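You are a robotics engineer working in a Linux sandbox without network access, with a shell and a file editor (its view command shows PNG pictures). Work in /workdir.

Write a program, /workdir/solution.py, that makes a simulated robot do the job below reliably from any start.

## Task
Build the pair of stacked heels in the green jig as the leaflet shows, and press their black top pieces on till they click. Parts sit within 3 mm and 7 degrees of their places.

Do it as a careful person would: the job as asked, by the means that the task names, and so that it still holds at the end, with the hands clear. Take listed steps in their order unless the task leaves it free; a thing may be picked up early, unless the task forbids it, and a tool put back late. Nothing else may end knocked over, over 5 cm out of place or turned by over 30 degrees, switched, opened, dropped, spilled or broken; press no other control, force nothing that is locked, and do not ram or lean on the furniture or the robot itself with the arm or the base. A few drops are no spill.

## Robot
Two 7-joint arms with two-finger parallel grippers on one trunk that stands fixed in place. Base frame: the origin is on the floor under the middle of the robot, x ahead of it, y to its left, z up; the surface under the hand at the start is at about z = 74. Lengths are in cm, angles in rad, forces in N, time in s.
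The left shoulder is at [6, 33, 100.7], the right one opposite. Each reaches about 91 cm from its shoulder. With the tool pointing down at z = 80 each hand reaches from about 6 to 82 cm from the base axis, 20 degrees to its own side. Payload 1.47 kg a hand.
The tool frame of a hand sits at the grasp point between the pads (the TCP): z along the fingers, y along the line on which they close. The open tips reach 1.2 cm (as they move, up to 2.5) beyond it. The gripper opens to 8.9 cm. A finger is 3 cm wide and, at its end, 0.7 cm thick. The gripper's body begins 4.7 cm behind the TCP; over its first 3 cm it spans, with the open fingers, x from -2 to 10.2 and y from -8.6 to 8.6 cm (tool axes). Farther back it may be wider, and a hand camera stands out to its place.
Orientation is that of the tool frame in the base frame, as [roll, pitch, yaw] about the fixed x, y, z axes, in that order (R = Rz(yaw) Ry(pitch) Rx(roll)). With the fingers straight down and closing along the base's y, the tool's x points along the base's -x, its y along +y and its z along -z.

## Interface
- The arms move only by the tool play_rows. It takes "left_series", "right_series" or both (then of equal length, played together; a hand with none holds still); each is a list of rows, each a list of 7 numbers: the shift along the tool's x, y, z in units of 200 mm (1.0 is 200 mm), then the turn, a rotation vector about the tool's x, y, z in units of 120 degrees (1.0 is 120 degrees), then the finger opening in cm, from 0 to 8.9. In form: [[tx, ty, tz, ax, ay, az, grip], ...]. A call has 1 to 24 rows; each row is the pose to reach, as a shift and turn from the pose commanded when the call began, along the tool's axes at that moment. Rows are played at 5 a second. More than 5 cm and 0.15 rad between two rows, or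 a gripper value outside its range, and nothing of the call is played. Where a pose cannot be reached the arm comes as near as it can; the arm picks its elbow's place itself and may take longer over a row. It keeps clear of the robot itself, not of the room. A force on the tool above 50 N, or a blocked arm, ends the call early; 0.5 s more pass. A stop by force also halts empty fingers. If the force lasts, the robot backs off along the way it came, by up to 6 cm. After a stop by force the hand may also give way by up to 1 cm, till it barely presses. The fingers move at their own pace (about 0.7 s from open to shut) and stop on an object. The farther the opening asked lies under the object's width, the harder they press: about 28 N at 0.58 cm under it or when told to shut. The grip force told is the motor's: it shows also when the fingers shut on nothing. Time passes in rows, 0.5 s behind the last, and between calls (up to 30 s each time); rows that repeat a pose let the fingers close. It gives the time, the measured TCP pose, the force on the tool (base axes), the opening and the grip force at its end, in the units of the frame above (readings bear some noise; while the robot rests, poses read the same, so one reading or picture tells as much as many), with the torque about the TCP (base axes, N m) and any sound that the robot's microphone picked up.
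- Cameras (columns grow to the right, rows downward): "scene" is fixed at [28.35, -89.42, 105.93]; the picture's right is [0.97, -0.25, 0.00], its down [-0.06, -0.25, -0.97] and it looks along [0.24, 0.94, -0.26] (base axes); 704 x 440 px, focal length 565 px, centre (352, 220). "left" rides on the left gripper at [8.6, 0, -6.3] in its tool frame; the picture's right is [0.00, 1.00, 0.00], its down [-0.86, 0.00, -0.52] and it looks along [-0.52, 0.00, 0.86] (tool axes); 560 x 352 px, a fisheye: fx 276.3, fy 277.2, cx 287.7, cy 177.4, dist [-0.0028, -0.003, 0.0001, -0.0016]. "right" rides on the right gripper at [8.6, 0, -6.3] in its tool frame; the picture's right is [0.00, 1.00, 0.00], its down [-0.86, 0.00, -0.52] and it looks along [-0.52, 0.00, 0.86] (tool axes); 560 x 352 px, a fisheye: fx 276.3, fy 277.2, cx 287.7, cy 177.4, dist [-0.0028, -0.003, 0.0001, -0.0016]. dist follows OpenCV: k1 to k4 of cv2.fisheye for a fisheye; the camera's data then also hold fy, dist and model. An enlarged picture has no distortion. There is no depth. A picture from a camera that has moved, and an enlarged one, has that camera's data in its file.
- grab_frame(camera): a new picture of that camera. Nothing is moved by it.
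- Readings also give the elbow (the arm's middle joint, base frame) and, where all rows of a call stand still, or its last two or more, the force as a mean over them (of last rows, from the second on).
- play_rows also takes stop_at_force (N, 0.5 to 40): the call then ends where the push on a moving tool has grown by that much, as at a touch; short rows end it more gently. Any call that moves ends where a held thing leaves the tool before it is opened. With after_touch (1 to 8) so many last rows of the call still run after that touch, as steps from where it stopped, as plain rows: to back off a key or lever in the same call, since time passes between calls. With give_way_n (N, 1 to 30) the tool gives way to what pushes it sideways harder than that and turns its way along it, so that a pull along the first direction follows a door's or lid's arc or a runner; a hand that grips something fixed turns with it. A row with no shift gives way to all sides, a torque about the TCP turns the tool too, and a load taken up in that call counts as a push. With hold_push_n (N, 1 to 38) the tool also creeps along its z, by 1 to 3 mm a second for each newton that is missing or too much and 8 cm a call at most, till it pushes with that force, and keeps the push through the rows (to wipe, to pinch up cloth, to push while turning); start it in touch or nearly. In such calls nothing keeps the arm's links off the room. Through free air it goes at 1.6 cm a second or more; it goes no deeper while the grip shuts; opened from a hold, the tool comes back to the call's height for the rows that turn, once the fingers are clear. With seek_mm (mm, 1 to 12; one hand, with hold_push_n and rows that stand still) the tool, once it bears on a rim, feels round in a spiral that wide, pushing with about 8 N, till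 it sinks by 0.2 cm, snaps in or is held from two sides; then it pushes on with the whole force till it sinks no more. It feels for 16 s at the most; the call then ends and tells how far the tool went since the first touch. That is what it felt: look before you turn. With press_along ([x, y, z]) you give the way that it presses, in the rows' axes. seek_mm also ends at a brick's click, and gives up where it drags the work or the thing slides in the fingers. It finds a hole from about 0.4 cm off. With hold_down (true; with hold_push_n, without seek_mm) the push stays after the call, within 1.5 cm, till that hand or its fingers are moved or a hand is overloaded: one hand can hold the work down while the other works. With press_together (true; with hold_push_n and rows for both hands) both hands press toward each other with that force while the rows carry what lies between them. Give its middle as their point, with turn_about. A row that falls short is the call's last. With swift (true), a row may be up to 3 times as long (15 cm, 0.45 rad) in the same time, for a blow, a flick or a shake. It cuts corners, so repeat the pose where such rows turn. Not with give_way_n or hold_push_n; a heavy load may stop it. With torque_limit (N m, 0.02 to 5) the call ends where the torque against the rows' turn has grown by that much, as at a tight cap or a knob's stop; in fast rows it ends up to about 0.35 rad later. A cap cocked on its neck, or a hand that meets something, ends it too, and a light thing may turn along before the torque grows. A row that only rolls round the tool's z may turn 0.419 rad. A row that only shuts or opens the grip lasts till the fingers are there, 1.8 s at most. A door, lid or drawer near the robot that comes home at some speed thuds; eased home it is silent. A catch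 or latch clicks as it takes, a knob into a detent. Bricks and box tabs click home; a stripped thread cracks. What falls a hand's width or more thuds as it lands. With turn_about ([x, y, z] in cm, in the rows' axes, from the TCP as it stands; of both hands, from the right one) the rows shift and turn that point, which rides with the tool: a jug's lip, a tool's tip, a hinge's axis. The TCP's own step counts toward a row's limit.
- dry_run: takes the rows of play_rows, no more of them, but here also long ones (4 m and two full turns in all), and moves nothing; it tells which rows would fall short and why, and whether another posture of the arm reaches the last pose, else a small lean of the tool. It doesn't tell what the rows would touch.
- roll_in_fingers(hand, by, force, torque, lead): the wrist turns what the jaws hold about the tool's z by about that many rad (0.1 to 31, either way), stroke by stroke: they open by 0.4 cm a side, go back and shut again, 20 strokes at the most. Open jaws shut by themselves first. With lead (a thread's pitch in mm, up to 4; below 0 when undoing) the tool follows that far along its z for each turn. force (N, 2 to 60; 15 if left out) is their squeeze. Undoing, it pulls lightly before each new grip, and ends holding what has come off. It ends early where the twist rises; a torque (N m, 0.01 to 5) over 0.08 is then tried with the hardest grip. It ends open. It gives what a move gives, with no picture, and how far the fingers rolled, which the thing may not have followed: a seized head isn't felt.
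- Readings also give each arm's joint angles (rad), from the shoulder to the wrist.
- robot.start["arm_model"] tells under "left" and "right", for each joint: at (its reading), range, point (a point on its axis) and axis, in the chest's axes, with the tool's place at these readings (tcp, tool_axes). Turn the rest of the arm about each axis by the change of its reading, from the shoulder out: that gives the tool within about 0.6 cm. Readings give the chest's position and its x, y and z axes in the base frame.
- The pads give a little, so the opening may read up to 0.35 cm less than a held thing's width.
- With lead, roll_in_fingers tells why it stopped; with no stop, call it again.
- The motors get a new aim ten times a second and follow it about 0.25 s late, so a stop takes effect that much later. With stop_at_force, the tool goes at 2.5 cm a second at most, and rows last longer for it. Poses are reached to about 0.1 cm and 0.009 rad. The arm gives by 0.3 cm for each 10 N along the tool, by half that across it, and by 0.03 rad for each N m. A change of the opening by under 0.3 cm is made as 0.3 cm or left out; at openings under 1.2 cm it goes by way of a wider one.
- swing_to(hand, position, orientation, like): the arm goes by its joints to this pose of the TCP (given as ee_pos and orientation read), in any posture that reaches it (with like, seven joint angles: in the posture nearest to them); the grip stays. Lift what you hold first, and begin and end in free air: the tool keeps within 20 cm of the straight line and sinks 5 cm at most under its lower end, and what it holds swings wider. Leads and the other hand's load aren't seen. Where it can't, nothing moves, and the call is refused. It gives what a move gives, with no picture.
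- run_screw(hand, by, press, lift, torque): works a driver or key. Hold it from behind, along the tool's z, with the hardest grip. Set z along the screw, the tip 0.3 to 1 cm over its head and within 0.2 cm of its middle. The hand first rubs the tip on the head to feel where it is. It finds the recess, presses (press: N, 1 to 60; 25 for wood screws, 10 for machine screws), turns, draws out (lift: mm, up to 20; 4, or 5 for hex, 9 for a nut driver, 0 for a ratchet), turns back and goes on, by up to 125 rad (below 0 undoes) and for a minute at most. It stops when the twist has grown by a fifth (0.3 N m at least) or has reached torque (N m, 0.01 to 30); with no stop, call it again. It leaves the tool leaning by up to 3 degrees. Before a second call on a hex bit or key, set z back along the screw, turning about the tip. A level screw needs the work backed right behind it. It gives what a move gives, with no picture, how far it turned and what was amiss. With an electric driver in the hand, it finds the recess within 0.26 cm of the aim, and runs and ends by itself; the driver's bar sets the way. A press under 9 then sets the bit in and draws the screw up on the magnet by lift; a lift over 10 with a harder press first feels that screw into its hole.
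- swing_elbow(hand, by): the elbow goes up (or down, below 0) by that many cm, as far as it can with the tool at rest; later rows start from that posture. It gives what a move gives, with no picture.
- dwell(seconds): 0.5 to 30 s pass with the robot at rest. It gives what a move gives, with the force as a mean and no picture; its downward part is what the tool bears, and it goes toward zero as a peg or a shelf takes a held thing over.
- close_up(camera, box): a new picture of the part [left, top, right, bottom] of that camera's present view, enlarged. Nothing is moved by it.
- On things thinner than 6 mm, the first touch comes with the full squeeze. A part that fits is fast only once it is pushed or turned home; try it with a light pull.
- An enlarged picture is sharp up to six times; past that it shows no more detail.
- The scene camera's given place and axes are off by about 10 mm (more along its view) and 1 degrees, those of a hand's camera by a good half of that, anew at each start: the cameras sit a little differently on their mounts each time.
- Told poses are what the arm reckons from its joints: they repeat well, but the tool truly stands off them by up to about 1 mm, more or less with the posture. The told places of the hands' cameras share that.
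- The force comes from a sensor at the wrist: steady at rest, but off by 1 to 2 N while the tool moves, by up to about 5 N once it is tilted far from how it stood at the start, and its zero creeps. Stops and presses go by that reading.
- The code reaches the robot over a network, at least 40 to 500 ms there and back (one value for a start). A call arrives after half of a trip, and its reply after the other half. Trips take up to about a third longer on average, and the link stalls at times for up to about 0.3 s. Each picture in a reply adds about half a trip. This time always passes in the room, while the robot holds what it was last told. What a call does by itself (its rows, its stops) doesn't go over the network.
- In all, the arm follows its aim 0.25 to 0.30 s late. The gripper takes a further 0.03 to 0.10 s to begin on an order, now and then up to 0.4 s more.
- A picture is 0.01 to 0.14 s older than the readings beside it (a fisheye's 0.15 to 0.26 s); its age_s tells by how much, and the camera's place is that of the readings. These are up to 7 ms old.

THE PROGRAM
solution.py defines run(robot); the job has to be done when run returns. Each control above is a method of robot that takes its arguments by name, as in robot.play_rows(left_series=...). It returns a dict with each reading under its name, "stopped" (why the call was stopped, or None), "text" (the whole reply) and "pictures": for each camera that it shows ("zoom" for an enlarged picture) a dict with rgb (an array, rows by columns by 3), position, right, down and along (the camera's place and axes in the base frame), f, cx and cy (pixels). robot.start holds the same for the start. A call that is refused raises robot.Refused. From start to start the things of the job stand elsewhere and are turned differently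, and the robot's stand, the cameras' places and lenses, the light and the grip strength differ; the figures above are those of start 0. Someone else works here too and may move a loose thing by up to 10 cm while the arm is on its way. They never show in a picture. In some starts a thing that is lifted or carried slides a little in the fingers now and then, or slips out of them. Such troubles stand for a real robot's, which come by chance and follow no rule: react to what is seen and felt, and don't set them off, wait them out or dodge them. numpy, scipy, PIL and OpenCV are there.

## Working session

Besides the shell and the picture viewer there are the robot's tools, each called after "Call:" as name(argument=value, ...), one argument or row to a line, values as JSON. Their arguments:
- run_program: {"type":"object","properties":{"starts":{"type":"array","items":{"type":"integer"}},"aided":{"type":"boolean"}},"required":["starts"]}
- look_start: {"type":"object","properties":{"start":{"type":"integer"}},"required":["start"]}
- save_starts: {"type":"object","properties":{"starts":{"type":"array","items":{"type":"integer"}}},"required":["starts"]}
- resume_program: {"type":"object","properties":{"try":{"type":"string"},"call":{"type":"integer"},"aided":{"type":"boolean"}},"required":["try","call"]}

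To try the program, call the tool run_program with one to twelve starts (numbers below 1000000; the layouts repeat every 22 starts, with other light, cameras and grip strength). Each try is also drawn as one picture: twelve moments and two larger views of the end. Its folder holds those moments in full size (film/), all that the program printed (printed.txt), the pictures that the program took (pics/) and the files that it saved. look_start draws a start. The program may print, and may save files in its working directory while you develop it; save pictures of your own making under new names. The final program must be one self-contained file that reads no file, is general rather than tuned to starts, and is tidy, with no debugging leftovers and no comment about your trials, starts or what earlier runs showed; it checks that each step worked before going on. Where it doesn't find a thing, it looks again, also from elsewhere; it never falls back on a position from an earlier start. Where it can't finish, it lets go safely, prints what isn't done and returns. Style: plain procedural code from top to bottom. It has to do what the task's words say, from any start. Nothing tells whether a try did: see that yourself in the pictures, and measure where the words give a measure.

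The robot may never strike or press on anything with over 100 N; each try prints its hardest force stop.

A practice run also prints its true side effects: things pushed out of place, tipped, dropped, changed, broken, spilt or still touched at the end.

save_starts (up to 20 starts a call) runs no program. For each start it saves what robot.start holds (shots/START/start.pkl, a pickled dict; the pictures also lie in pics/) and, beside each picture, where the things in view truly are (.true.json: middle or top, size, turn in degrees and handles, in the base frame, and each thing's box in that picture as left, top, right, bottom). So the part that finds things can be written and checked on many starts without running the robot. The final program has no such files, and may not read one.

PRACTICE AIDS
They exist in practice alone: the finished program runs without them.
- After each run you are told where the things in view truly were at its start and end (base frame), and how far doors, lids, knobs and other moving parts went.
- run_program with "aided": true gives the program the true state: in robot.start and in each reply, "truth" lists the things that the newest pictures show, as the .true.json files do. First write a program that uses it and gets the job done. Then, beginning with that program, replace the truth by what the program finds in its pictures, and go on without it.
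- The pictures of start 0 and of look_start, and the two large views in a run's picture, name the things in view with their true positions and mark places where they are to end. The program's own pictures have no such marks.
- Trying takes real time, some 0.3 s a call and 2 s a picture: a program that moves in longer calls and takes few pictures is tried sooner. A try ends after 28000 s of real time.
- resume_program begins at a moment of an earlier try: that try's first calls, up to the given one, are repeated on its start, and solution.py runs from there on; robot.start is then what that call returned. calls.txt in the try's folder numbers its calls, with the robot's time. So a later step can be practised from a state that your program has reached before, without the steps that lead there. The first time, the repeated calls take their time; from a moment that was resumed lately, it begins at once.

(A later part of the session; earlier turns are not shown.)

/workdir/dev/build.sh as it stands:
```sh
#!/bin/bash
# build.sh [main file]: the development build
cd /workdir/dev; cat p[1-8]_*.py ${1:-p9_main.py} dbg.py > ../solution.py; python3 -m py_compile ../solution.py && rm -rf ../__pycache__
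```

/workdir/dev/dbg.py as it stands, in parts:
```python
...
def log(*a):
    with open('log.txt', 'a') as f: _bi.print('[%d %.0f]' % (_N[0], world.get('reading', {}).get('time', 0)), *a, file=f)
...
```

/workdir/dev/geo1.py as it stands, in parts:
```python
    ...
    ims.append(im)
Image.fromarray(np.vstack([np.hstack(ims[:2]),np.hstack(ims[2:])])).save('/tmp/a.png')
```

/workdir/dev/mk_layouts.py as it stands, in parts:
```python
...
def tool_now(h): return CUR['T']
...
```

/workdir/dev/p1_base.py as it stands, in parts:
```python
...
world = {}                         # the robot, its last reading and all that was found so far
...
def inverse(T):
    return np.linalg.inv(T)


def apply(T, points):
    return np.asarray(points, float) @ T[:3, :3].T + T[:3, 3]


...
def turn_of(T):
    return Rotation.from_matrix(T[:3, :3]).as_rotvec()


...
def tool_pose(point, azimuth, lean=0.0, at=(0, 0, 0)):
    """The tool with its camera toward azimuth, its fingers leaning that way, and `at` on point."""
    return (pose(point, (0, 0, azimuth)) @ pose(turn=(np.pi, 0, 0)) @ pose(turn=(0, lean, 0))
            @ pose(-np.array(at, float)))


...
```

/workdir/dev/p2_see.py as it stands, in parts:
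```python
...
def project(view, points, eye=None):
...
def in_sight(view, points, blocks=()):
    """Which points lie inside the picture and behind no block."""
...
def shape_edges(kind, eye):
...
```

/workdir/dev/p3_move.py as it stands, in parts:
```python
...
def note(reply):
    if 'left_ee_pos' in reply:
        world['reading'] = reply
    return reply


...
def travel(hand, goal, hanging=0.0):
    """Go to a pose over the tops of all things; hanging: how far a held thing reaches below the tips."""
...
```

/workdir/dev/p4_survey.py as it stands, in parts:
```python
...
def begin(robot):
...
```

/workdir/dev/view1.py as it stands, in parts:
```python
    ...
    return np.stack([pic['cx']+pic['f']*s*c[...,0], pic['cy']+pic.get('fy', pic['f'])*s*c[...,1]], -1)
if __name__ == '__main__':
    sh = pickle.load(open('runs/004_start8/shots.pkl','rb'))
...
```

View /workdir/runs/007_start10/film.png

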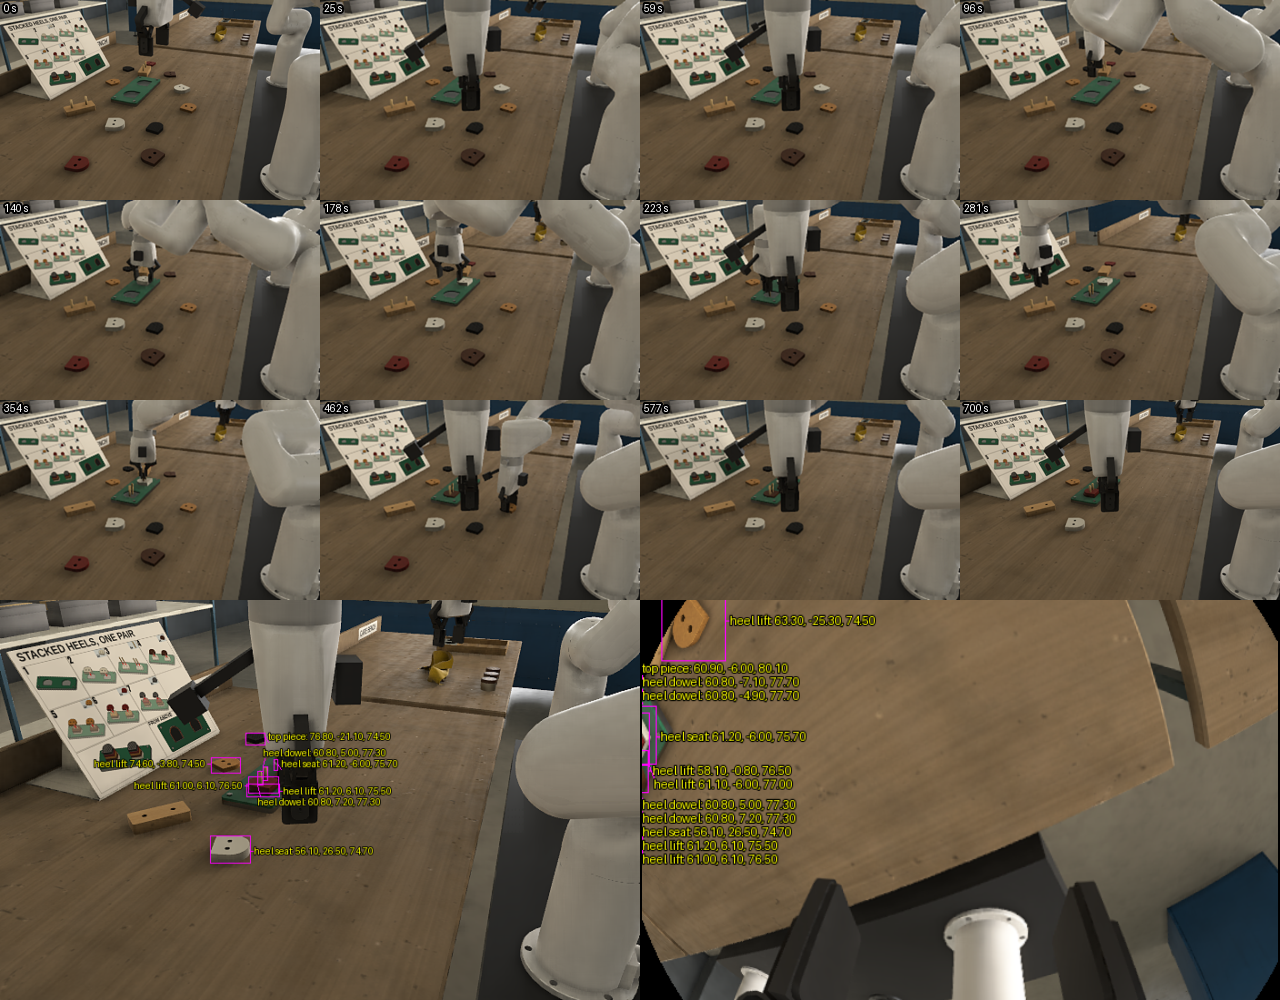

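```bash
cd /workdir; sed -n '/mount left/,/===== brown/p' runs/007_start10/log.txt | grep -v 'found \[' | grep -v '\. play_ . [0-9]*  ' | sed 's/the force on the tool changed by.*along//' | cut -c1-250 ; tail -3 runs/007_start10/log.txt; sed -n '/===== top/,$p' runs/007_start3/log.txt | grep -E 'pressed|heard|stop_at|placed|held' | sed 's/the force on the tool changed by.*along//' | cut -c1-200
```

```text
[45 96] mount left (-0.37 0.12 -0.65 | 0.1 0.1 -0.3) jig (61.26 0.02 75.58 | 0.0 0.0 -90.0)
[45 96] mount right (0.41 -0.41 2.24 | -0.1 0.1 -0.2) jig (61.24 0.02 75.43 | 0.0 0.0 -90.0)
[45 96] ===== seat left 2.9436564156913754 (44.92 -7.30 75.59 | 0.2 0.0 -26.9) (61.26 -5.98 76.68 | 0.0 0.0 -90.0) (0.00 0.05 1.23 | 180.0 0.0 0.0)
[48 116] part seat (44.92 -7.30 75.59 | 0.2 0.0 -26.9) (44.99 -7.31 75.62 | -0.1 -0.0 -27.5) 0.92 [('heel seat', [44.9, -7.3, 74.7], -27.0, 0)]
[53 123]   . play_ l 9 {'stop_at_force': 6} [44.99, -7.25, 76.69] F [-0.6, -0.2, 0.1] gap 7.28 0.0 
[53 126] short -0.04380038410602083
[54 127] gripped 5.692498399558232 5.67 (-0.02 -0.04 0.02 | 0.1 -0.1 0.0)
[58 133] held seat (-0.03 0.15 0.13 | 0.1 0.0 -0.1) 0.82 at (61.31 -0.86 82.78 | 0.2 -0.3 -89.8) [('heel seat', [61.3, -0.9, 81.9], -90.0, 0)]
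[58 133] pocket (61.26 -5.98 75.58 | 0.0 0.0 -90.0) (61.23 -5.98 75.55 | 0.1 -0.1 -89.9) 0.68
[63 141] above (-0.03 -0.02 0.00 | -0.1 -0.1 -0.2)
[64 141]   . play_ l 8 {'stop_at_force': 5} [61.11, -6.04, 78.16] F [-0.4, 0.0, -0.5] gap 5.67 22.6 ["stopped in row 8 (left hand):  as th"]
[64 143] short 0.4394852379504101
[67 147] placed seat (61.23 -5.98 76.68 | 0.0 0.0 -89.9) (61.08 -6.00 76.82 | -5.3 0.1 -90.2) 0.80 [('heel seat', [61.0, -6.0, 76.0], -90.0, 5)]
[67 147] ===== seat left 2.967662008016707 (44.92 -7.30 75.59 | 0.2 0.0 -26.9) (61.26 6.02 76.68 | 0.0 0.0 -90.0) (0.00 0.05 1.23 | 180.0 0.0 0.0)
[70 151] part seat (44.92 -7.30 75.59 | 0.2 0.0 -26.9) (44.95 -7.36 75.60 | 0.2 0.0 -27.9) 0.08 []
[75 157]   . play_ l 9 {'stop_at_force': 6} [44.98, -7.32, 76.76] F [-0.5, 0.0, -0.2] gap 7.28 0.0 
[75 160] short 0.02619961589398656
[76 161] gripped 5.692498399558232 5.0 (-0.01 0.00 0.01 | -0.0 0.0 0.0)
[80 167] held seat (0.08 -0.04 0.07 | 0.1 -1.7 -0.1) 0.15 at (61.17 10.95 82.92 | 0.2 -1.6 -90.1) []
[80 167] pocket (61.26 6.02 75.58 | 0.0 0.0 -90.0) (61.23 6.02 75.55 | 0.1 -0.1 -89.9) 0.73
[82 172] above (-0.02 0.01 -0.05 | -0.1 -0.2 -0.0)
[83 172]   . play_ l 8 {'stop_at_force': 5} [61.4, 6.05, 77.82] F [-1.1, 0.8, 2.4] gap 5.0 0.0 
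[83 174] short -0.04441606632357492
[86 178] placed seat (61.23 6.02 76.68 | 0.0 0.0 -89.9) (61.33 6.18 76.41 | 1.8 0.1 -90.1) 0.32 []
[86 178] ===== dowel right 1.0690305957616875 (68.07 -22.88 79.20 | -0.4 1.0 12.2) (60.86 7.12 80.28 | 0.0 0.0 68.0) (0.70 0.00 0.68 | 180.0 0.0 0.0)
[90 189] holder (67.49 -20.47 75.99 | 1.0 0.4 102.2) (67.37 -20.47 75.99 | 0.1 0.0 102.2) 0.88
[90 189] tip (67.91 -22.91 79.20 | -0.4 1.0 12.2) (67.91 -22.91 79.20 | -0.3 1.0 12.2) 0.91 [('heel dowel', [67.8, -22.9, 76.9], -78.0, 0)]
[95 196]   . play_ r 9 {'stop_at_force': 6} [68.59, -22.77, 79.85] F [0.2, 0.0, -0.4] gap 1.96 0.0 
[95 198] short -0.036316938830267986
[96 200] gripped 0.8 0.8 (0.00 -0.00 -0.04 | -0.0 0.0 -0.0)
[100 206] held dowel (-0.02 -0.05 -0.03 | 0.4 0.0 0.0) 0.81 at (58.92 2.36 85.86 | 0.5 -0.4 68.1) [('heel dowel', [58.9, 2.3, 83.6], -22.0, 1)]
[100 206] seat (61.23 6.02 76.53 | 0.0 0.0 -90.0) (61.28 6.14 76.20 | 0.0 -0.1 -89.8) 0.39 []
[105 214] above (-0.01 0.03 -0.01 | 0.0 0.1 0.0)
[106 214]   . play_ r 15 {'stop_at_force': 5} [61.03, 7.94, 80.44] F [0.1, -0.2, -0.1] gap 0.8 27.7 
[106 217] short -0.5599845857772067
[107 217]   . play_ r 10 {'stop_at_force': 12} [61.15, 7.99, 80.29] F [-2.4, -1.3, 10.5] gap 0.8 27.9 
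[107 220] pressed 12 -0.7099845857771925 
[108 220]   . play_ r 8 {'stop_at_force': 25} [61.27, 8.22, 80.18] F [-2.3, 0.5, 17.2] gap 0.8 27.9 
[108 223] pressed 25 -0.8199845857771919 
[112 227] placed dowel (60.88 7.24 80.28 | 0.0 0.0 68.0) (60.94 7.38 80.01 | -1.9 -1.5 68.0) 0.53 [('heel dowel', [60.9, 7.2, 77.3], -21.0, 1)]
[112 227] ===== dowel right 1.0717982860528454 (67.01 -17.99 79.17 | -0.4 1.0 12.2) (60.86 4.92 80.28 | 0.0 0.0 68.0) (-0.70 0.00 0.68 | 180.0 0.0 0.0)
[115 233] holder (67.49 -20.47 75.99 | 1.0 0.4 102.2) (67.37 -20.46 75.95 | 0.1 -0.0 102.1) 0.90
[115 233] tip (66.85 -18.02 79.15 | -0.4 1.0 12.2) (66.84 -18.02 79.15 | -0.4 1.0 12.2) 0.90 [('heel dowel', [66.8, -18.1, 76.9], -78.0, 0)]
[120 240]   . play_ r 9 {'stop_at_force': 6} [66.14, -18.2, 79.83] F [-0.1, -0.1, -0.3] gap 1.96 0.0 
[120 243] short -0.024158251832133715
[121 244] gripped 0.8 0.8 (0.02 -0.01 -0.03 | -0.0 0.0 -0.0)
[125 250] held dowel (-0.02 -0.07 0.02 | 0.0 0.2 0.0) 0.81 at (58.95 0.22 85.85 | 0.1 0.2 68.3) [('heel dowel', [58.9, 0.1, 83.6], -22.0, 0)]
[125 250] seat (61.23 6.02 76.53 | 0.0 0.0 -90.0) (61.27 6.10 76.21 | 0.1 0.0 -89.7) 0.46 [('heel dowel', [60.9, 7.3, 77.3], -21.0, 0)]
[130 258] above (-0.04 -0.08 0.04 | -0.3 0.0 -0.1)
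[131 258]   . play_ r 14 {'stop_at_force': 5} [60.54, 4.39, 80.37] F [0.1, -0.3, 0.0] gap 0.8 27.7 
[131 261] short -0.5768429215760221
[132 261]   . play_ r 10 {'stop_at_force': 12} [60.66, 4.49, 80.26] F [-2.9, -1.6, 10.9] gap 0.8 27.6 
[132 264] pressed 12 -0.6868429215760159 
[133 264]   . play_ r 9 {'stop_at_force': 25} [60.8, 4.73, 80.11] F [-2.1, 0.1, 17.3] gap 0.8 27.7 
[133 266] pressed 25 -0.8368429215760216 
[137 271] placed dowel (60.87 4.99 80.28 | 0.0 0.0 68.0) (60.93 5.02 80.27 | 0.7 0.5 68.0) 0.42 [('heel dowel', [60.8, 4.9, 77.3], -21.0, 3)]
[137 271] ===== dowel left 1.072620724980388 (71.30 20.57 79.30 | 0.2 0.4 -15.1) (60.86 -7.08 80.28 | 0.0 0.0 -68.0) (0.70 0.00 0.68 | 180.0 0.0 0.0)
[141 281] holder (72.79 22.59 76.10 | 0.5 -0.1 52.9) (72.76 22.52 76.13 | 0.0 0.1 52.7) 0.87
[141 281] tip (71.25 20.54 79.33 | 0.2 0.4 -15.1) (71.25 20.54 79.33 | 0.0 0.4 -15.1) 0.88 [('heel dowel', [71.2, 20.6, 76.9], -127.0, 0)]
[146 287]   . play_ l 9 {'stop_at_force': 6} [71.93, 20.33, 79.95] F [-0.9, 0.2, 0.1] gap 1.96 0.1 
[146 290] short -0.02914585701579142
[147 292] gripped 0.8 0.8 (0.01 -0.00 -0.01 | 0.0 0.0 -0.0)
[151 297] held dowel (-0.09 0.07 -0.03 | -0.4 -0.5 0.0) 0.82 at (58.90 -2.34 85.75 | -0.2 -0.6 -68.3) [('heel dowel', [58.9, -2.4, 83.4], 180.0, 0)]
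[151 297] seat (61.26 -5.98 76.68 | 0.0 0.0 -90.0) (61.01 -6.07 76.82 | -0.1 0.0 -90.6) 0.62 [('heel seat', [61.0, -6.0, 76.0], -90.0, 5)]
[156 305] above (-0.06 -0.02 0.02 | -0.2 0.0 -0.2)
[157 305]   . play_ l 14 {'stop_at_force': 5} [60.84, -7.93, 81.49] F [-0.7, 0.1, -0.1] gap 0.8 27.8 ["stopped in row 11 (left hand):  as t"]
[157 308] short 0.5243427724835442
[158 308]   . play_ l 21 {'stop_at_force': 12} [60.94, -8.03, 81.33] F [-1.1, 0.1, 0.4] gap 0.8 27.8 ["stopped in row 13 (left hand):  as t"]
[158 311] pressed 12 0.3643427724835533 
[159 311]   . play_ l 19 {'stop_at_force': 25} [61.01, -7.97, 80.88] F [-2.5, 1.2, 17.1] gap 0.84 27.6 
[159 316] pressed 25 -0.08565722751644955 
[163 320] placed dowel (60.60 -7.16 80.28 | 0.0 0.0 -68.0) (60.99 -7.13 80.32 | -5.1 -0.8 -67.9) 0.86 [('heel dowel', [60.8, -7.1, 78.0], -171.0, 5), ('heel seat', [61.0, -6.0, 76.0], -90.0, 5)]
[163 320] ===== dowel left 1.0883864238640346 (74.32 24.56 79.30 | 0.2 0.4 -15.1) (60.86 -4.88 80.28 | 0.0 0.0 -68.0) (-0.70 0.00 0.68 | 180.0 0.0 0.0)
[166 325] holder (72.79 22.59 76.10 | 0.5 -0.1 52.9) (72.77 22.53 76.16 | 0.1 0.3 52.8) 0.90
[166 325] tip (74.30 24.53 79.35 | 0.2 0.4 -15.1) (74.28 24.52 79.35 | -0.0 0.4 -15.1) 0.86 [('heel dowel', [74.2, 24.6, 76.9], -127.0, 0)]
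[168 328]   . play_ l 8 {'stop_at_force': 6} [73.63, 24.7, 79.97] F [-1.0, -0.2, -0.4] gap 1.99 0.0 
[168 330] short -0.01474503899289914
[169 332] gripped 0.8 0.8 (-0.00 -0.01 -0.02 | 0.0 0.0 0.0)
[173 338] held dowel (-0.13 0.11 -0.03 | -0.2 -0.8 0.0) 0.80 at (59.10 -0.16 85.84 | -0.3 -1.0 -67.7) [('heel dowel', [59.1, -0.2, 83.5], -180.0, 0)]
[173 338] seat (61.26 -5.98 76.68 | 0.0 0.0 -90.0) (61.05 -6.10 76.92 | -0.1 0.0 -91.2) 0.73 [('heel dowel', [60.8, -7.1, 78.0], -171.0, 5), ('heel seat', [61.0, -6.0, 76.0], -90.0, 5)]
[176 343] above (-0.01 -0.01 0.03 | 0.1 0.0 -0.1)
[177 343]   . play_ l 14 {'stop_at_force': 5} [60.44, -4.49, 81.54] F [-0.7, -0.1, -0.3] gap 0.8 28.0 ["stopped in row 11 (left hand):  as t"]
[177 346] short 0.5370314438362499
[178 346]   . play_ l 21 {'stop_at_force': 12} [60.44, -4.6, 81.48] F [-0.8, 0.4, 0.4] gap 0.8 27.1 ["stopped in row 12 (left hand):  as t"]
[178 349] pressed 12 0.4770314438362533 
[179 349]   . play_ l 20 {'stop_at_force': 25} [60.59, -4.65, 80.8] F [-3.0, 1.4, 17.2] gap 0.8 27.4 
[179 354] pressed 25 -0.20296855616375353 
[183 359] placed dowel (60.67 -4.99 80.28 | 0.0 0.0 -68.0) (61.03 -4.95 80.38 | -4.0 -1.2 -67.9) 0.80 [('heel dowel', [60.9, -5.0, 78.0], -170.0, 5), ('heel seat', [61.1, -6.1, 76.0], -91.0, 5)]
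[183 359] ===== brown right 1.0447159435831181 (55.08 -21.94 74.98 | 0.2 0.3 -65.6) (61.26 6.02 77.68 | 0.0 0.0 -90.0) (0.00 -0.03 1.37 | 180.0 0.0 180.0)
[365 695] placed top (61.22 6.20 80.68 | 0.0 0.0 -90.1) (61.21 6.18 80.72 | -0.1 -1.9 -88.5) 0.24 [('heel dowel', [60.8, 5.0, 77.3], 11.0, 0), ('heel dowel', [60.8, 7.2, 77.3], -11.0, 0), ('heel lift', [61.2, 6.1, 75.5], -90.0, 0), ('heel lift', [61.0, 6.1, 76.5], -90.0, 0)]
[366 695]   . play_ r 19  [35.77, -45.88, 98.03] F [-0.2, -0.3, -0.3] gap 6.68 0.0 
[366 700] real time 736.0192408561707
[326 585]   . play_ l 9 {'stop_at_force': 6} [65.51, 24.25, 76.44] F [-0.3, 0.1, 0.5] gap 6.68 0.0 
[331 596] held top (-0.02 0.07 0.09 | -0.1 -0.3 0.1) 0.81 at (61.36 -4.19 82.29 | 0.2 -0.3 -89.5) [('top piece', [61.1, -4.1, 81.7], -89.0, 0)]
[337 602]   . play_ l 10 {'stop_at_force': 5} [61.09, -9.12, 82.71] F [-0.5, 0.0, 1.6] gap 4.91 18.8 ["stopped in row 8 (left hand):  as th"]
[338 605]   . play_ l 22 {'stop_at_force': 12} [61.07, -9.23, 82.63] F [-0.4, 0.1, 2.2] gap 4.91 18.0 ["stopped in row 13 (left hand):  as t"]
[338 608] pressed 12 0.6123547144798351 time: 608.1
[339 608]   . play_ l 22 {'stop_at_force': 20} [61.31, -9.35, 82.52] F [-0.3, 1.1, 3.5] gap 4.91 16.1 ["stopped in row 21 (left hand):  as t"]
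[339 613] pressed 20 0.5023547144798357 
[340 613]   . play_ l 21 {'stop_at_force': 30} [61.32, -9.3, 82.25] F [-2.0, 2.7, 23.8] gap 4.99 17.3 
[340 618] pressed 30 0.23235471447983969 
[341 618]   . play_ l 18 {'stop_at_force': 39} [60.8, -9.84, 81.42] F [-5.6, -4.0, 33.7] gap 4.99 20.7 
[341 623] pressed 39 -0.5976452855201586 
[345 628] placed top (61.35 -9.06 80.65 | 0.0 0.0 -89.0) (61.47 -9.02 80.70 | -3.8 -3.4 -87.0) 0.31 [('heel dowel', [60.9, -7.7, 76.4], -140.0, 60), ('heel dowel', [60.9, -10.2, 76.8], -137.0, 45), ('
[354 643]   . play_ r 9 {'stop_at_force': 6} [34.85, -47.11, 76.43] F [0.2, 0.0, -0.2] gap 6.84 0.0 
[359 653] held top (-0.02 -0.01 0.01 | 0.1 0.3 0.0) 0.77 at (61.24 -26.13 82.24 | 0.3 0.8 -90.4) [('top piece', [60.9, -26.2, 81.7], -90.0, 1)]
[365 660]   . play_ r 9 {'stop_at_force': 5} [60.92, -20.89, 82.46] F [0.5, -0.4, 1.0] gap 5.07 27.5 ["stopped in row 9 (right hand):  as t"]
[366 662]   . play_ r 19 {'stop_at_force': 12} [61.1, -21.0, 82.43] F [0.3, -0.4, 1.1] gap 5.07 27.9 ["stopped in row 12 (right hand):  as "]
[366 666] pressed 12 0.327178957140589 time: 665.5
[367 666]   . play_ r 19 {'stop_at_force': 20} [61.39, -20.91, 82.41] F [0.2, -0.5, 1.8] gap 5.07 27.8 ["stopped in row 18 (right hand):  as "]
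[367 670] pressed 20 0.30717895714057875 
[368 670]   . play_ r 19 {'stop_at_force': 30} [61.32, -20.96, 81.72] F [0.0, -0.2, 16.9] gap 5.07 27.4 ['heard: snap']
[368 674] pressed 30 -0.382821042859419 
[369 674]   . play_ r 12 {'stop_at_force': 39} [61.33, -20.94, 81.65] F [-1.2, -2.6, 30.5] gap 5.07 27.5 
[369 677] pressed 39 -0.45282104285941216 
[373 682] placed top (61.17 -20.91 80.65 | 0.0 0.0 -88.6) (61.44 -20.98 80.50 | 0.1 -0.1 -88.8) 0.78 [('heel seat', [61.3, -21.0, 75.7], -90.0, 0), ('heel dowel', [60.9, -19.9, 77.7], -11.0, 0), ('hee
```

```bash
cd /workdir
cat > dev/e6.py <<'E'
def run(robot):
    begin(robot)
    hand = 'right'
    travel(hand, tool_pose((61, -9, 90), np.radians(90)))
    base = tool_now(hand)
    def go(d, n=1, extra=1, turn=(0,0,0), **o):
        d = base[:3, :3].T @ np.array(d, float)
        rows = [[*(d * (k + 1) / n / 20), *(np.array(turn) * (k+1) / n / np.radians(120)), 8.9] for k in range(n)]
        rows += [rows[-1]] * extra
        r = note(robot.play_rows(right_series=[[float(v) for v in row] for row in rows], **o))
        return (tool_now(hand) - base)[:3, 3], np.degrees(turn_of(tool_now(hand) @ inverse(base))), np.array(r['right_joint angles'])
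    np.set_printoptions(precision=3)
    for k in range(5):
        log('E up  ', *go((0, 0, 1), 3)); log('E down', *go((0, 0, -1), 5))
    for k in range(6): log('E creep z', *go((0, 0, -0.2), 2))
    for k in range(6): log('E creep x', *go((0.04, 0, 0), 1))
    for k in range(6): log('E creep -x', *go((-0.04, 0, 0), 1))
    for k in range(6): log('E creep y', *go((0, 0.04, 0), 1))
    for k in range(6): log('E creep -y', *go((0, -0.04, 0), 1))
    for k in range(3): log('E still', *go((0, 0, 0), 1))
    for k in range(4):
        log('E up  ', *go((0, 0, 1), 3)); log('E down f', *go((0, 0, -1), 7, 0, stop_at_force=5))
E
dev/build.sh e6.py
```

```text
(no output)
```

Call:
run_program(
  starts=[3],
  aided=true,
)

```text
start 3: the program ran to its end; ended at 72 s after 52 calls; force stops 0; side effects: none; picture: runs/008_start3/film.png
truly, at the start (base frame, cm): heel seat middle [41.4, -3.9, 74.7], turned -82.0 degrees; heel dowel middle [73.2, 10.7, 76.9], turned -64.0 degrees; heel dowel middle [75.4, 6.2, 76.9], turned -64.0 degrees; heel lift middle [42.7, -17.0, 74.5], turned 165.0 degrees; heel lift middle [50.8, -17.3, 74.5], turned -15.0 degrees; heel lift middle [74.1, -14.1, 74.5], turned -104.0 degrees; heel seat middle [73.0, -26.7, 74.7], turned 157.0 degrees; heel dowel middle [65.9, -35.3, 76.9], turned -82.0 degrees; heel dowel middle [66.6, -40.2, 76.9], turned -82.0 degrees; heel lift middle [48.1, -31.3, 74.5], turned 22.0 degrees; heel lift middle [57.0, -37.2, 74.5], turned -115.0 degrees; heel lift middle [67.6, -49.4, 74.5], turned 81.0 degrees; top piece middle [65.5, 24.3, 74.5], turned 12.0 degrees; top piece middle [34.8, -47.0, 74.5], turned -107.0 degrees
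truly, at the end (base frame, cm): heel seat middle [41.4, -3.9, 74.7], turned -82.0 degrees; heel dowel middle [73.2, 10.7, 76.9], turned -64.0 degrees; heel dowel middle [75.4, 6.2, 76.9], turned -64.0 degrees; heel lift middle [42.7, -17.0, 74.5], turned 165.0 degrees; heel lift middle [50.8, -17.3, 74.5], turned -15.0 degrees; heel lift middle [74.1, -14.1, 74.5], turned -104.0 degrees; heel seat middle [73.0, -26.7, 74.7], turned 157.0 degrees; heel dowel middle [65.9, -35.3, 76.9], turned -82.0 degrees; heel dowel middle [66.6, -40.2, 76.9], turned -82.0 degrees; heel lift middle [48.1, -31.3, 74.5], turned 22.0 degrees; heel lift middle [57.0, -37.2, 74.5], turned -115.0 degrees; heel lift middle [67.6, -49.4, 74.5], turned 81.0 degrees; top piece middle [65.5, 24.3, 74.5], turned 12.0 degrees; top piece middle [34.8, -47.0, 74.5], turned -107.0 degrees; dowel holder middle [74.3, 8.5, 75.0], turned -64.0 degrees; dowel holder middle [66.3, -37.8, 75.0], turned -82.0 degrees
```

```bash
cd /workdir; grep ' E ' runs/008_start3/log.txt | cut -d' ' -f3-
```

```text
E up   [0.01 0.   1.03] [ 0.115 -0.     0.115] [ 1.084  0.684 -0.918  1.524  0.569  1.22  -1.494]
E down [0.   0.03 0.1 ] [0.    0.    0.115] [ 1.08   0.693 -0.908  1.536  0.574  1.199 -1.497]
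E up   [0.02 0.   1.08] [ 0.115 -0.     0.115] [ 1.096  0.695 -0.939  1.52   0.585  1.229 -1.503]
E down [0.01 0.02 0.06] [0.    0.    0.115] [ 1.093  0.703 -0.929  1.534  0.592  1.206 -1.508]
E up   [ 0.03 -0.02  1.08] [ 0.115 -0.     0.115] [ 1.091  0.691 -0.932  1.52   0.579  1.225 -1.501]
E down [0.02 0.03 0.02] [0.    0.    0.115] [ 1.087  0.702 -0.92   1.534  0.586  1.204 -1.504]
E up   [0.05 0.03 1.08] [ 0.115 -0.     0.115] [ 1.087  0.689 -0.925  1.518  0.574  1.223 -1.497]
E down [0.   0.06 0.02] [0.    0.    0.115] [ 1.084  0.698 -0.915  1.534  0.581  1.201 -1.501]
E up   [0.01 0.03 1.07] [ 0.115 -0.     0.115] [ 1.084  0.684 -0.918  1.522  0.569  1.222 -1.494]
E down [0.   0.01 0.06] [0.    0.    0.115] [ 1.08   0.695 -0.908  1.536  0.576  1.199 -1.499]
E creep z [ 0.01  0.   -0.14] [ 0.114 -0.115  0.114] [ 1.096  0.709 -0.932  1.538  0.599  1.203 -1.511]
E creep z [ 0.03  0.   -0.36] [0.    0.    0.115] [ 1.094  0.712 -0.929  1.539  0.6    1.199 -1.511]
E creep z [ 0.04  0.01 -0.57] [0.    0.    0.115] [ 1.093  0.714 -0.927  1.541  0.602  1.196 -1.513]
E creep z [ 0.05  0.   -0.77] [0.    0.    0.115] [ 1.091  0.716 -0.923  1.543  0.604  1.19  -1.515]
E creep z [ 0.   -0.05 -0.97] [ 0.115 -0.     0.115] [ 1.093  0.716 -0.923  1.55   0.604  1.185 -1.517]
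E creep z [ 0.01 -0.05 -1.19] [0.    0.    0.115] [ 1.091  0.717 -0.92   1.552  0.606  1.182 -1.517]
E creep x [ 0.01 -0.04 -1.16] [ 0.115 -0.     0.115] [ 1.091  0.717 -0.92   1.552  0.606  1.182 -1.517]
E creep x [ 0.11  0.03 -1.16] [0.    0.    0.115] [ 1.089  0.721 -0.918  1.545  0.606  1.183 -1.517]
E creep x [ 0.1   0.03 -1.15] [ 0.115 -0.     0.115] [ 1.089  0.721 -0.918  1.545  0.606  1.183 -1.517]
E creep x [ 0.1   0.03 -1.16] [ 0.115 -0.     0.115] [ 1.089  0.721 -0.918  1.545  0.606  1.183 -1.517]
E creep x [ 0.23  0.01 -1.17] [0.    0.    0.115] [ 1.084  0.724 -0.916  1.539  0.607  1.185 -1.517]
E creep x [ 0.23  0.01 -1.17] [ 0.115 -0.     0.115] [ 1.084  0.724 -0.916  1.539  0.607  1.185 -1.517]
E creep -x [ 0.23  0.01 -1.17] [ 0.115 -0.     0.115] [ 1.084  0.724 -0.916  1.539  0.607  1.185 -1.517]
E creep -x [ 0.23  0.01 -1.17] [ 0.115 -0.     0.115] [ 1.084  0.724 -0.916  1.539  0.607  1.185 -1.517]
E creep -x [ 0.09  0.01 -1.16] [ 0.115 -0.     0.115] [ 1.087  0.721 -0.918  1.546  0.606  1.182 -1.515]
E creep -x [ 0.09  0.03 -1.17] [ 0.115 -0.     0.115] [ 1.087  0.721 -0.918  1.545  0.606  1.183 -1.515]
E creep -x [ 0.09  0.02 -1.17] [ 0.115 -0.     0.115] [ 1.087  0.721 -0.918  1.545  0.606  1.183 -1.515]
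E creep -x [ 0.04 -0.03 -1.16] [ 0.115 -0.     0.115] [ 1.091  0.717 -0.92   1.552  0.604  1.18  -1.517]
E creep y [-0.04  0.05 -1.15] [0.    0.    0.115] [ 1.093  0.716 -0.92   1.552  0.604  1.18  -1.515]
E creep y [ 0.04  0.13 -1.16] [0.    0.    0.115] [ 1.089  0.719 -0.918  1.546  0.604  1.182 -1.513]
E creep y [ 0.04  0.13 -1.16] [ 0.115 -0.     0.115] [ 1.089  0.719 -0.918  1.546  0.604  1.182 -1.513]
E creep y [-0.03  0.21 -1.16] [0.    0.    0.115] [ 1.093  0.719 -0.918  1.548  0.604  1.182 -1.511]
E creep y [-0.02  0.21 -1.16] [ 0.115 -0.     0.115] [ 1.091  0.719 -0.918  1.548  0.604  1.182 -1.511]
E creep y [-0.02  0.21 -1.16] [ 0.115 -0.     0.115] [ 1.091  0.719 -0.918  1.548  0.604  1.182 -1.511]
E creep -y [-0.02  0.21 -1.16] [ 0.115 -0.     0.115] [ 1.091  0.719 -0.918  1.548  0.604  1.182 -1.511]
E creep -y [-0.02  0.21 -1.16] [ 0.115 -0.     0.115] [ 1.091  0.719 -0.918  1.548  0.604  1.182 -1.511]
E creep -y [ 0.04  0.13 -1.17] [ 0.115 -0.     0.115] [ 1.089  0.719 -0.916  1.546  0.604  1.182 -1.513]
E creep -y [ 0.04  0.13 -1.17] [ 0.115 -0.     0.115] [ 1.089  0.719 -0.916  1.546  0.604  1.182 -1.513]
E creep -y [ 0.04  0.13 -1.17] [ 0.115 -0.     0.115] [ 1.089  0.719 -0.916  1.546  0.604  1.182 -1.513]
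E creep -y [-0.05  0.04 -1.14] [ 0.115 -0.     0.115] [ 1.093  0.716 -0.918  1.552  0.602  1.18  -1.513]
E still [ 0.03 -0.04 -1.16] [0.    0.    0.115] [ 1.089  0.716 -0.918  1.552  0.602  1.18  -1.515]
E still [ 0.03 -0.04 -1.15] [ 0.115 -0.     0.115] [ 1.089  0.716 -0.918  1.552  0.602  1.18  -1.515]
E still [ 0.03 -0.04 -1.16] [ 0.115 -0.     0.115] [ 1.089  0.716 -0.918  1.552  0.602  1.18  -1.515]
E up   [ 0.01 -0.02 -0.11] [ 0.115 -0.     0.115] [ 1.089  0.703 -0.922  1.539  0.59   1.199 -1.508]
E down f [ 0.03 -0.03 -1.16] [0.    0.    0.115] [ 1.086  0.714 -0.911  1.55   0.597  1.178 -1.511]
E up   [ 0.02  0.01 -0.11] [ 0.115 -0.     0.115] [ 1.086  0.7   -0.915  1.538  0.585  1.197 -1.503]
E down f [ 0.04  0.04 -1.13] [ 0.115 -0.     0.115] [ 1.08   0.71  -0.904  1.548  0.592  1.178 -1.508]
E up   [ 0.02  0.05 -0.12] [ 0.115 -0.     0.115] [ 1.08   0.698 -0.908  1.538  0.579  1.196 -1.501]
E down f [ 0.03  0.01 -1.12] [0.    0.    0.115] [ 1.093  0.723 -0.925  1.546  0.611  1.185 -1.518]
E up   [ 0.02 -0.01 -0.08] [ 0.115 -0.     0.115] [ 1.094  0.707 -0.93   1.536  0.597  1.204 -1.51 ]
E down f [-0.02  0.   -1.18] [0.    0.    0.115] [ 1.091  0.716 -0.92   1.553  0.604  1.18  -1.515]
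```

```bash
cd /workdir
cat > dev/show.py <<'E'
"""show.py run n1 n2 ... : pictures of calls with the fits drawn; out /tmp/a.png"""
import pickle, sys, glob
exec(''.join(open(f).read() for f in sorted(glob.glob('/workdir/dev/p[1-2]_*.py'))))
def load(run):
    d = pickle.load(open(glob.glob('/workdir/runs/%s*/views.pkl' % run)[0] if '_' not in run else '/workdir/runs/%s/views.pkl' % run, 'rb'))
    world.update(d['world'])
    for v in d['views']:
        v['rgb'] = cv2.imdecode(v['jpg'], 1); v['image'] = v['rgb'].astype(np.float32)
    return d['views']
def draw(v, fits=None, s=1.0, dots=True):
    im = cv2.resize(np.clip(v['rgb'] * min(2.0, 215 / np.percentile(v['rgb'], 99.5)), 0, 255).astype(np.uint8), None, fx=s, fy=s, interpolation=cv2.INTER_CUBIC)
    for k, (kind, T, sup, blocks, guess, eye) in enumerate(v['fits'] if fits is None else fits):
        e = apply(inverse(T), eye[:3, 3]); rows = shape_edges(kind, e)
        rows = rows[((e - rows[:, :3]) * rows[:, 6:]).sum(1) >= 0]
        P = apply(T, rows[:, :3]); P = P[in_sight(v, P, blocks)]
        c = [(0, 255, 0), (255, 0, 255), (0, 200, 255), (255, 255, 0)][k % 4]
        for u in project(v, P, eye) if dots else []:
            cv2.circle(im, tuple(np.round((u * s - .5) * 16).astype(int)), 16, c, -1, cv2.LINE_AA, 4)
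        cv2.putText(im, '%s %.2f' % (kind, sup), (4, 32 + 14 * k), 0, .45, c)
    cv2.putText(im, str(v['n']), (4, 15), 0, .5, (255, 255, 255))
    return im
def sheet(ims, cols=3, out='/tmp/a.png'):
    h, w = max(i.shape[0] for i in ims), max(i.shape[1] for i in ims); cols = min(cols, len(ims))
    W = np.zeros((-(-len(ims) // cols) * h, cols * w, 3), np.uint8)
    for k, i in enumerate(ims): W[k // cols * h:k // cols * h + i.shape[0], k % cols * w:k % cols * w + i.shape[1]] = i
    cv2.imwrite(out, W[..., ::-1])
if __name__ == '__main__':
    V = {v['n']: v for v in load(sys.argv[1])}
    opt = dict(a.split('=') for a in sys.argv[2:] if '=' in a)
    sheet([draw(V[int(n)], s=float(opt.get('s', 1)), dots='nodots' not in opt) for n in sys.argv[2:] if '=' not in n], int(opt.get('cols', 3)))
E
python3 dev/show.py 007_start3 60 101 126 135 113 69; grep -E 'held|below|placed|tip' runs/007_start3/log.txt | sed -n '19,60p' | cut -c1-130
```

```text
[197 378] tip (61.04 -7.83 80.10 | 0.0 0.0 0.0) (61.02 -7.88 80.13 | -0.1 0.0 -0.0) 0.71
[197 378] tip (61.03 -10.03 80.10 | 0.0 0.0 0.0) (61.09 -10.14 80.15 | -0.1 0.0 -0.0) 0.80
[206 391] placed brown (61.43 -8.94 77.65 | 0.0 0.0 -90.5) (61.23 -8.85 77.33 | -0.9 4.5 -92.9) 0.32 [('heel dowel', [60.6, -8.7, 
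[219 413] held brown (-0.03 0.02 -0.00 | -0.2 -1.5 -0.0) 0.30 at (61.24 -26.19 82.16 | -0.4 -1.5 -90.1) []
[219 413] below (61.41 -21.14 76.42 | 0.0 -0.1 -89.7) 0.87 [('heel seat', [61.3, -21.1, 75.7], -90.0, 0), ('heel dowel', [60.9, -2
[219 413] tip (61.01 -20.04 80.10 | 0.0 0.0 0.0) (61.01 -20.01 79.96 | -0.0 -0.1 0.0) 0.87
[219 413] tip (61.02 -22.24 80.10 | 0.0 0.0 0.0) (61.01 -22.20 80.04 | -0.1 -0.1 0.0) 0.84
[229 430] placed brown (61.41 -21.14 77.65 | 0.0 0.0 -89.7) (61.47 -21.00 77.32 | 6.2 -3.9 -89.0) 0.47 [('heel seat', [61.3, -21.1
[242 449] held tan (0.09 0.04 -0.04 | 0.5 -0.4 -0.2) 0.74 at (61.26 -26.16 82.11 | 0.2 -0.3 -90.1) [('heel lift', [61.0, -26.1, 81
[242 449] below (61.37 -20.93 77.30 | -0.0 0.0 -89.0) 0.55 [('heel seat', [61.3, -21.1, 75.7], -90.0, 0), ('heel dowel', [60.8, -2
[242 449] tip (60.95 -19.83 80.10 | 0.0 0.0 0.0) (61.01 -19.99 80.07 | -0.0 -0.1 0.0) 0.87
[242 449] tip (60.99 -22.03 80.10 | 0.0 0.0 0.0) (61.01 -22.12 80.23 | -0.1 -0.1 0.0) 0.81
[251 462] placed tan (61.37 -20.93 78.65 | 0.0 0.0 -89.0) (61.38 -21.25 77.53 | -1.5 -15.2 -89.9) 0.54 [('heel seat', [61.3, -21.1
[264 480] held tan (0.05 0.03 0.04 | 0.0 3.8 0.9) 0.31 at (61.23 -14.17 82.33 | -0.3 3.9 -89.1) []
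[264 480] below (61.34 -9.05 77.48 | 0.0 -0.0 -96.4) 0.31 [('heel dowel', [60.6, -8.7, 76.2], -157.0, 67), ('heel dowel', [60.7, -
[264 480] tip (61.07 -7.91 80.10 | 0.0 0.0 0.0) (61.06 -7.88 80.09 | 0.0 -0.0 -0.0) 0.23
[264 480] tip (60.82 -10.10 80.10 | 0.0 0.0 0.0) (60.83 -10.12 80.10 | -0.0 0.1 -0.0) 0.34
[273 493] placed tan (61.34 -9.05 78.65 | 0.0 0.0 -96.4) (61.37 -8.88 79.23 | -0.4 3.4 -97.3) 0.24 [('heel dowel', [60.6, -8.7, 76
[288 521] held red (0.17 0.15 -0.06 | 0.3 0.9 -0.1) 0.76 at (61.40 -14.26 82.13 | 0.5 1.0 -90.4) [('heel lift', [61.1, -14.2, 81.7
[288 521] below (61.37 -8.96 78.57 | -0.0 -0.0 -88.2) 0.30 [('heel dowel', [60.6, -8.7, 76.2], -157.0, 67), ('heel dowel', [60.7, 
[288 521] tip (60.94 -7.87 80.10 | 0.0 0.0 0.0) (60.78 -7.92 80.13 | 0.0 -0.0 -0.0) 0.47
[288 521] tip (61.01 -10.07 80.10 | 0.0 0.0 0.0) (61.01 -10.02 80.05 | 0.0 -0.1 -0.0) 0.39
[297 533] placed red (61.37 -8.96 79.65 | 0.0 0.0 -88.2) (61.27 -9.17 79.19 | 1.6 -3.2 -87.8) 0.25 [('heel dowel', [60.6, -8.7, 76
[310 559] held red (-0.22 0.00 0.09 | 0.3 1.3 -0.7) 0.29 at (61.25 -25.84 82.32 | 0.4 1.1 -91.1) []
[310 559] below (61.21 -21.05 78.48 | -0.0 -0.0 -89.5) 0.37 [('heel seat', [61.3, -21.1, 75.7], -90.0, 0), ('heel dowel', [60.8, -
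[310 559] tip (60.80 -19.96 80.10 | 0.0 0.0 0.0) (60.98 -19.99 80.04 | -0.0 -0.0 0.0) 0.80
[310 559] tip (60.82 -22.16 80.10 | 0.0 0.0 0.0) (60.88 -22.20 80.23 | -0.0 -0.3 0.0) 0.79
[317 571] placed red (61.21 -21.05 79.65 | 0.0 0.0 -89.5) (61.36 -20.96 79.96 | -5.8 -6.5 -91.7) 0.33 [('heel seat', [61.3, -21.1,
[331 596] held top (-0.02 0.07 0.09 | -0.1 -0.3 0.1) 0.81 at (61.36 -4.19 82.29 | 0.2 -0.3 -89.5) [('top piece', [61.1, -4.1, 81.7
[331 596] below (61.35 -9.06 79.69 | -0.0 0.0 -89.0) 0.27 [('heel dowel', [60.6, -8.7, 76.2], -157.0, 67), ('heel dowel', [60.7, -
[331 596] tip (60.93 -7.97 80.25 | 0.0 0.0 0.0) (60.84 -7.96 80.29 | -0.0 0.1 -0.0) 0.37
[331 596] tip (60.97 -10.17 80.25 | 0.0 0.0 0.0) (61.06 -10.31 80.06 | 0.0 -0.1 -0.0) 0.44
[345 628] placed top (61.35 -9.06 80.65 | 0.0 0.0 -89.0) (61.47 -9.02 80.70 | -3.8 -3.4 -87.0) 0.31 [('heel dowel', [60.9, -7.7, 7
[359 653] held top (-0.02 -0.01 0.01 | 0.1 0.3 0.0) 0.77 at (61.24 -26.13 82.24 | 0.3 0.8 -90.4) [('top piece', [60.9, -26.2, 81.7
[359 653] below (61.17 -20.91 79.51 | -0.0 -0.0 -88.6) 0.37 [('heel seat', [61.3, -21.1, 75.7], -90.0, 0), ('heel dowel', [60.8, -
[359 653] tip (60.74 -19.82 80.10 | 0.0 0.0 0.0) (61.01 -19.99 80.08 | -0.0 -0.0 0.0) 0.82
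[359 653] tip (60.80 -22.02 80.10 | 0.0 0.0 0.0) (60.92 -22.17 80.32 | -0.0 -0.3 0.0) 0.78
[373 682] placed top (61.17 -20.91 80.65 | 0.0 0.0 -88.6) (61.44 -20.98 80.50 | 0.1 -0.1 -88.8) 0.78 [('heel seat', [61.3, -21.0, 
```

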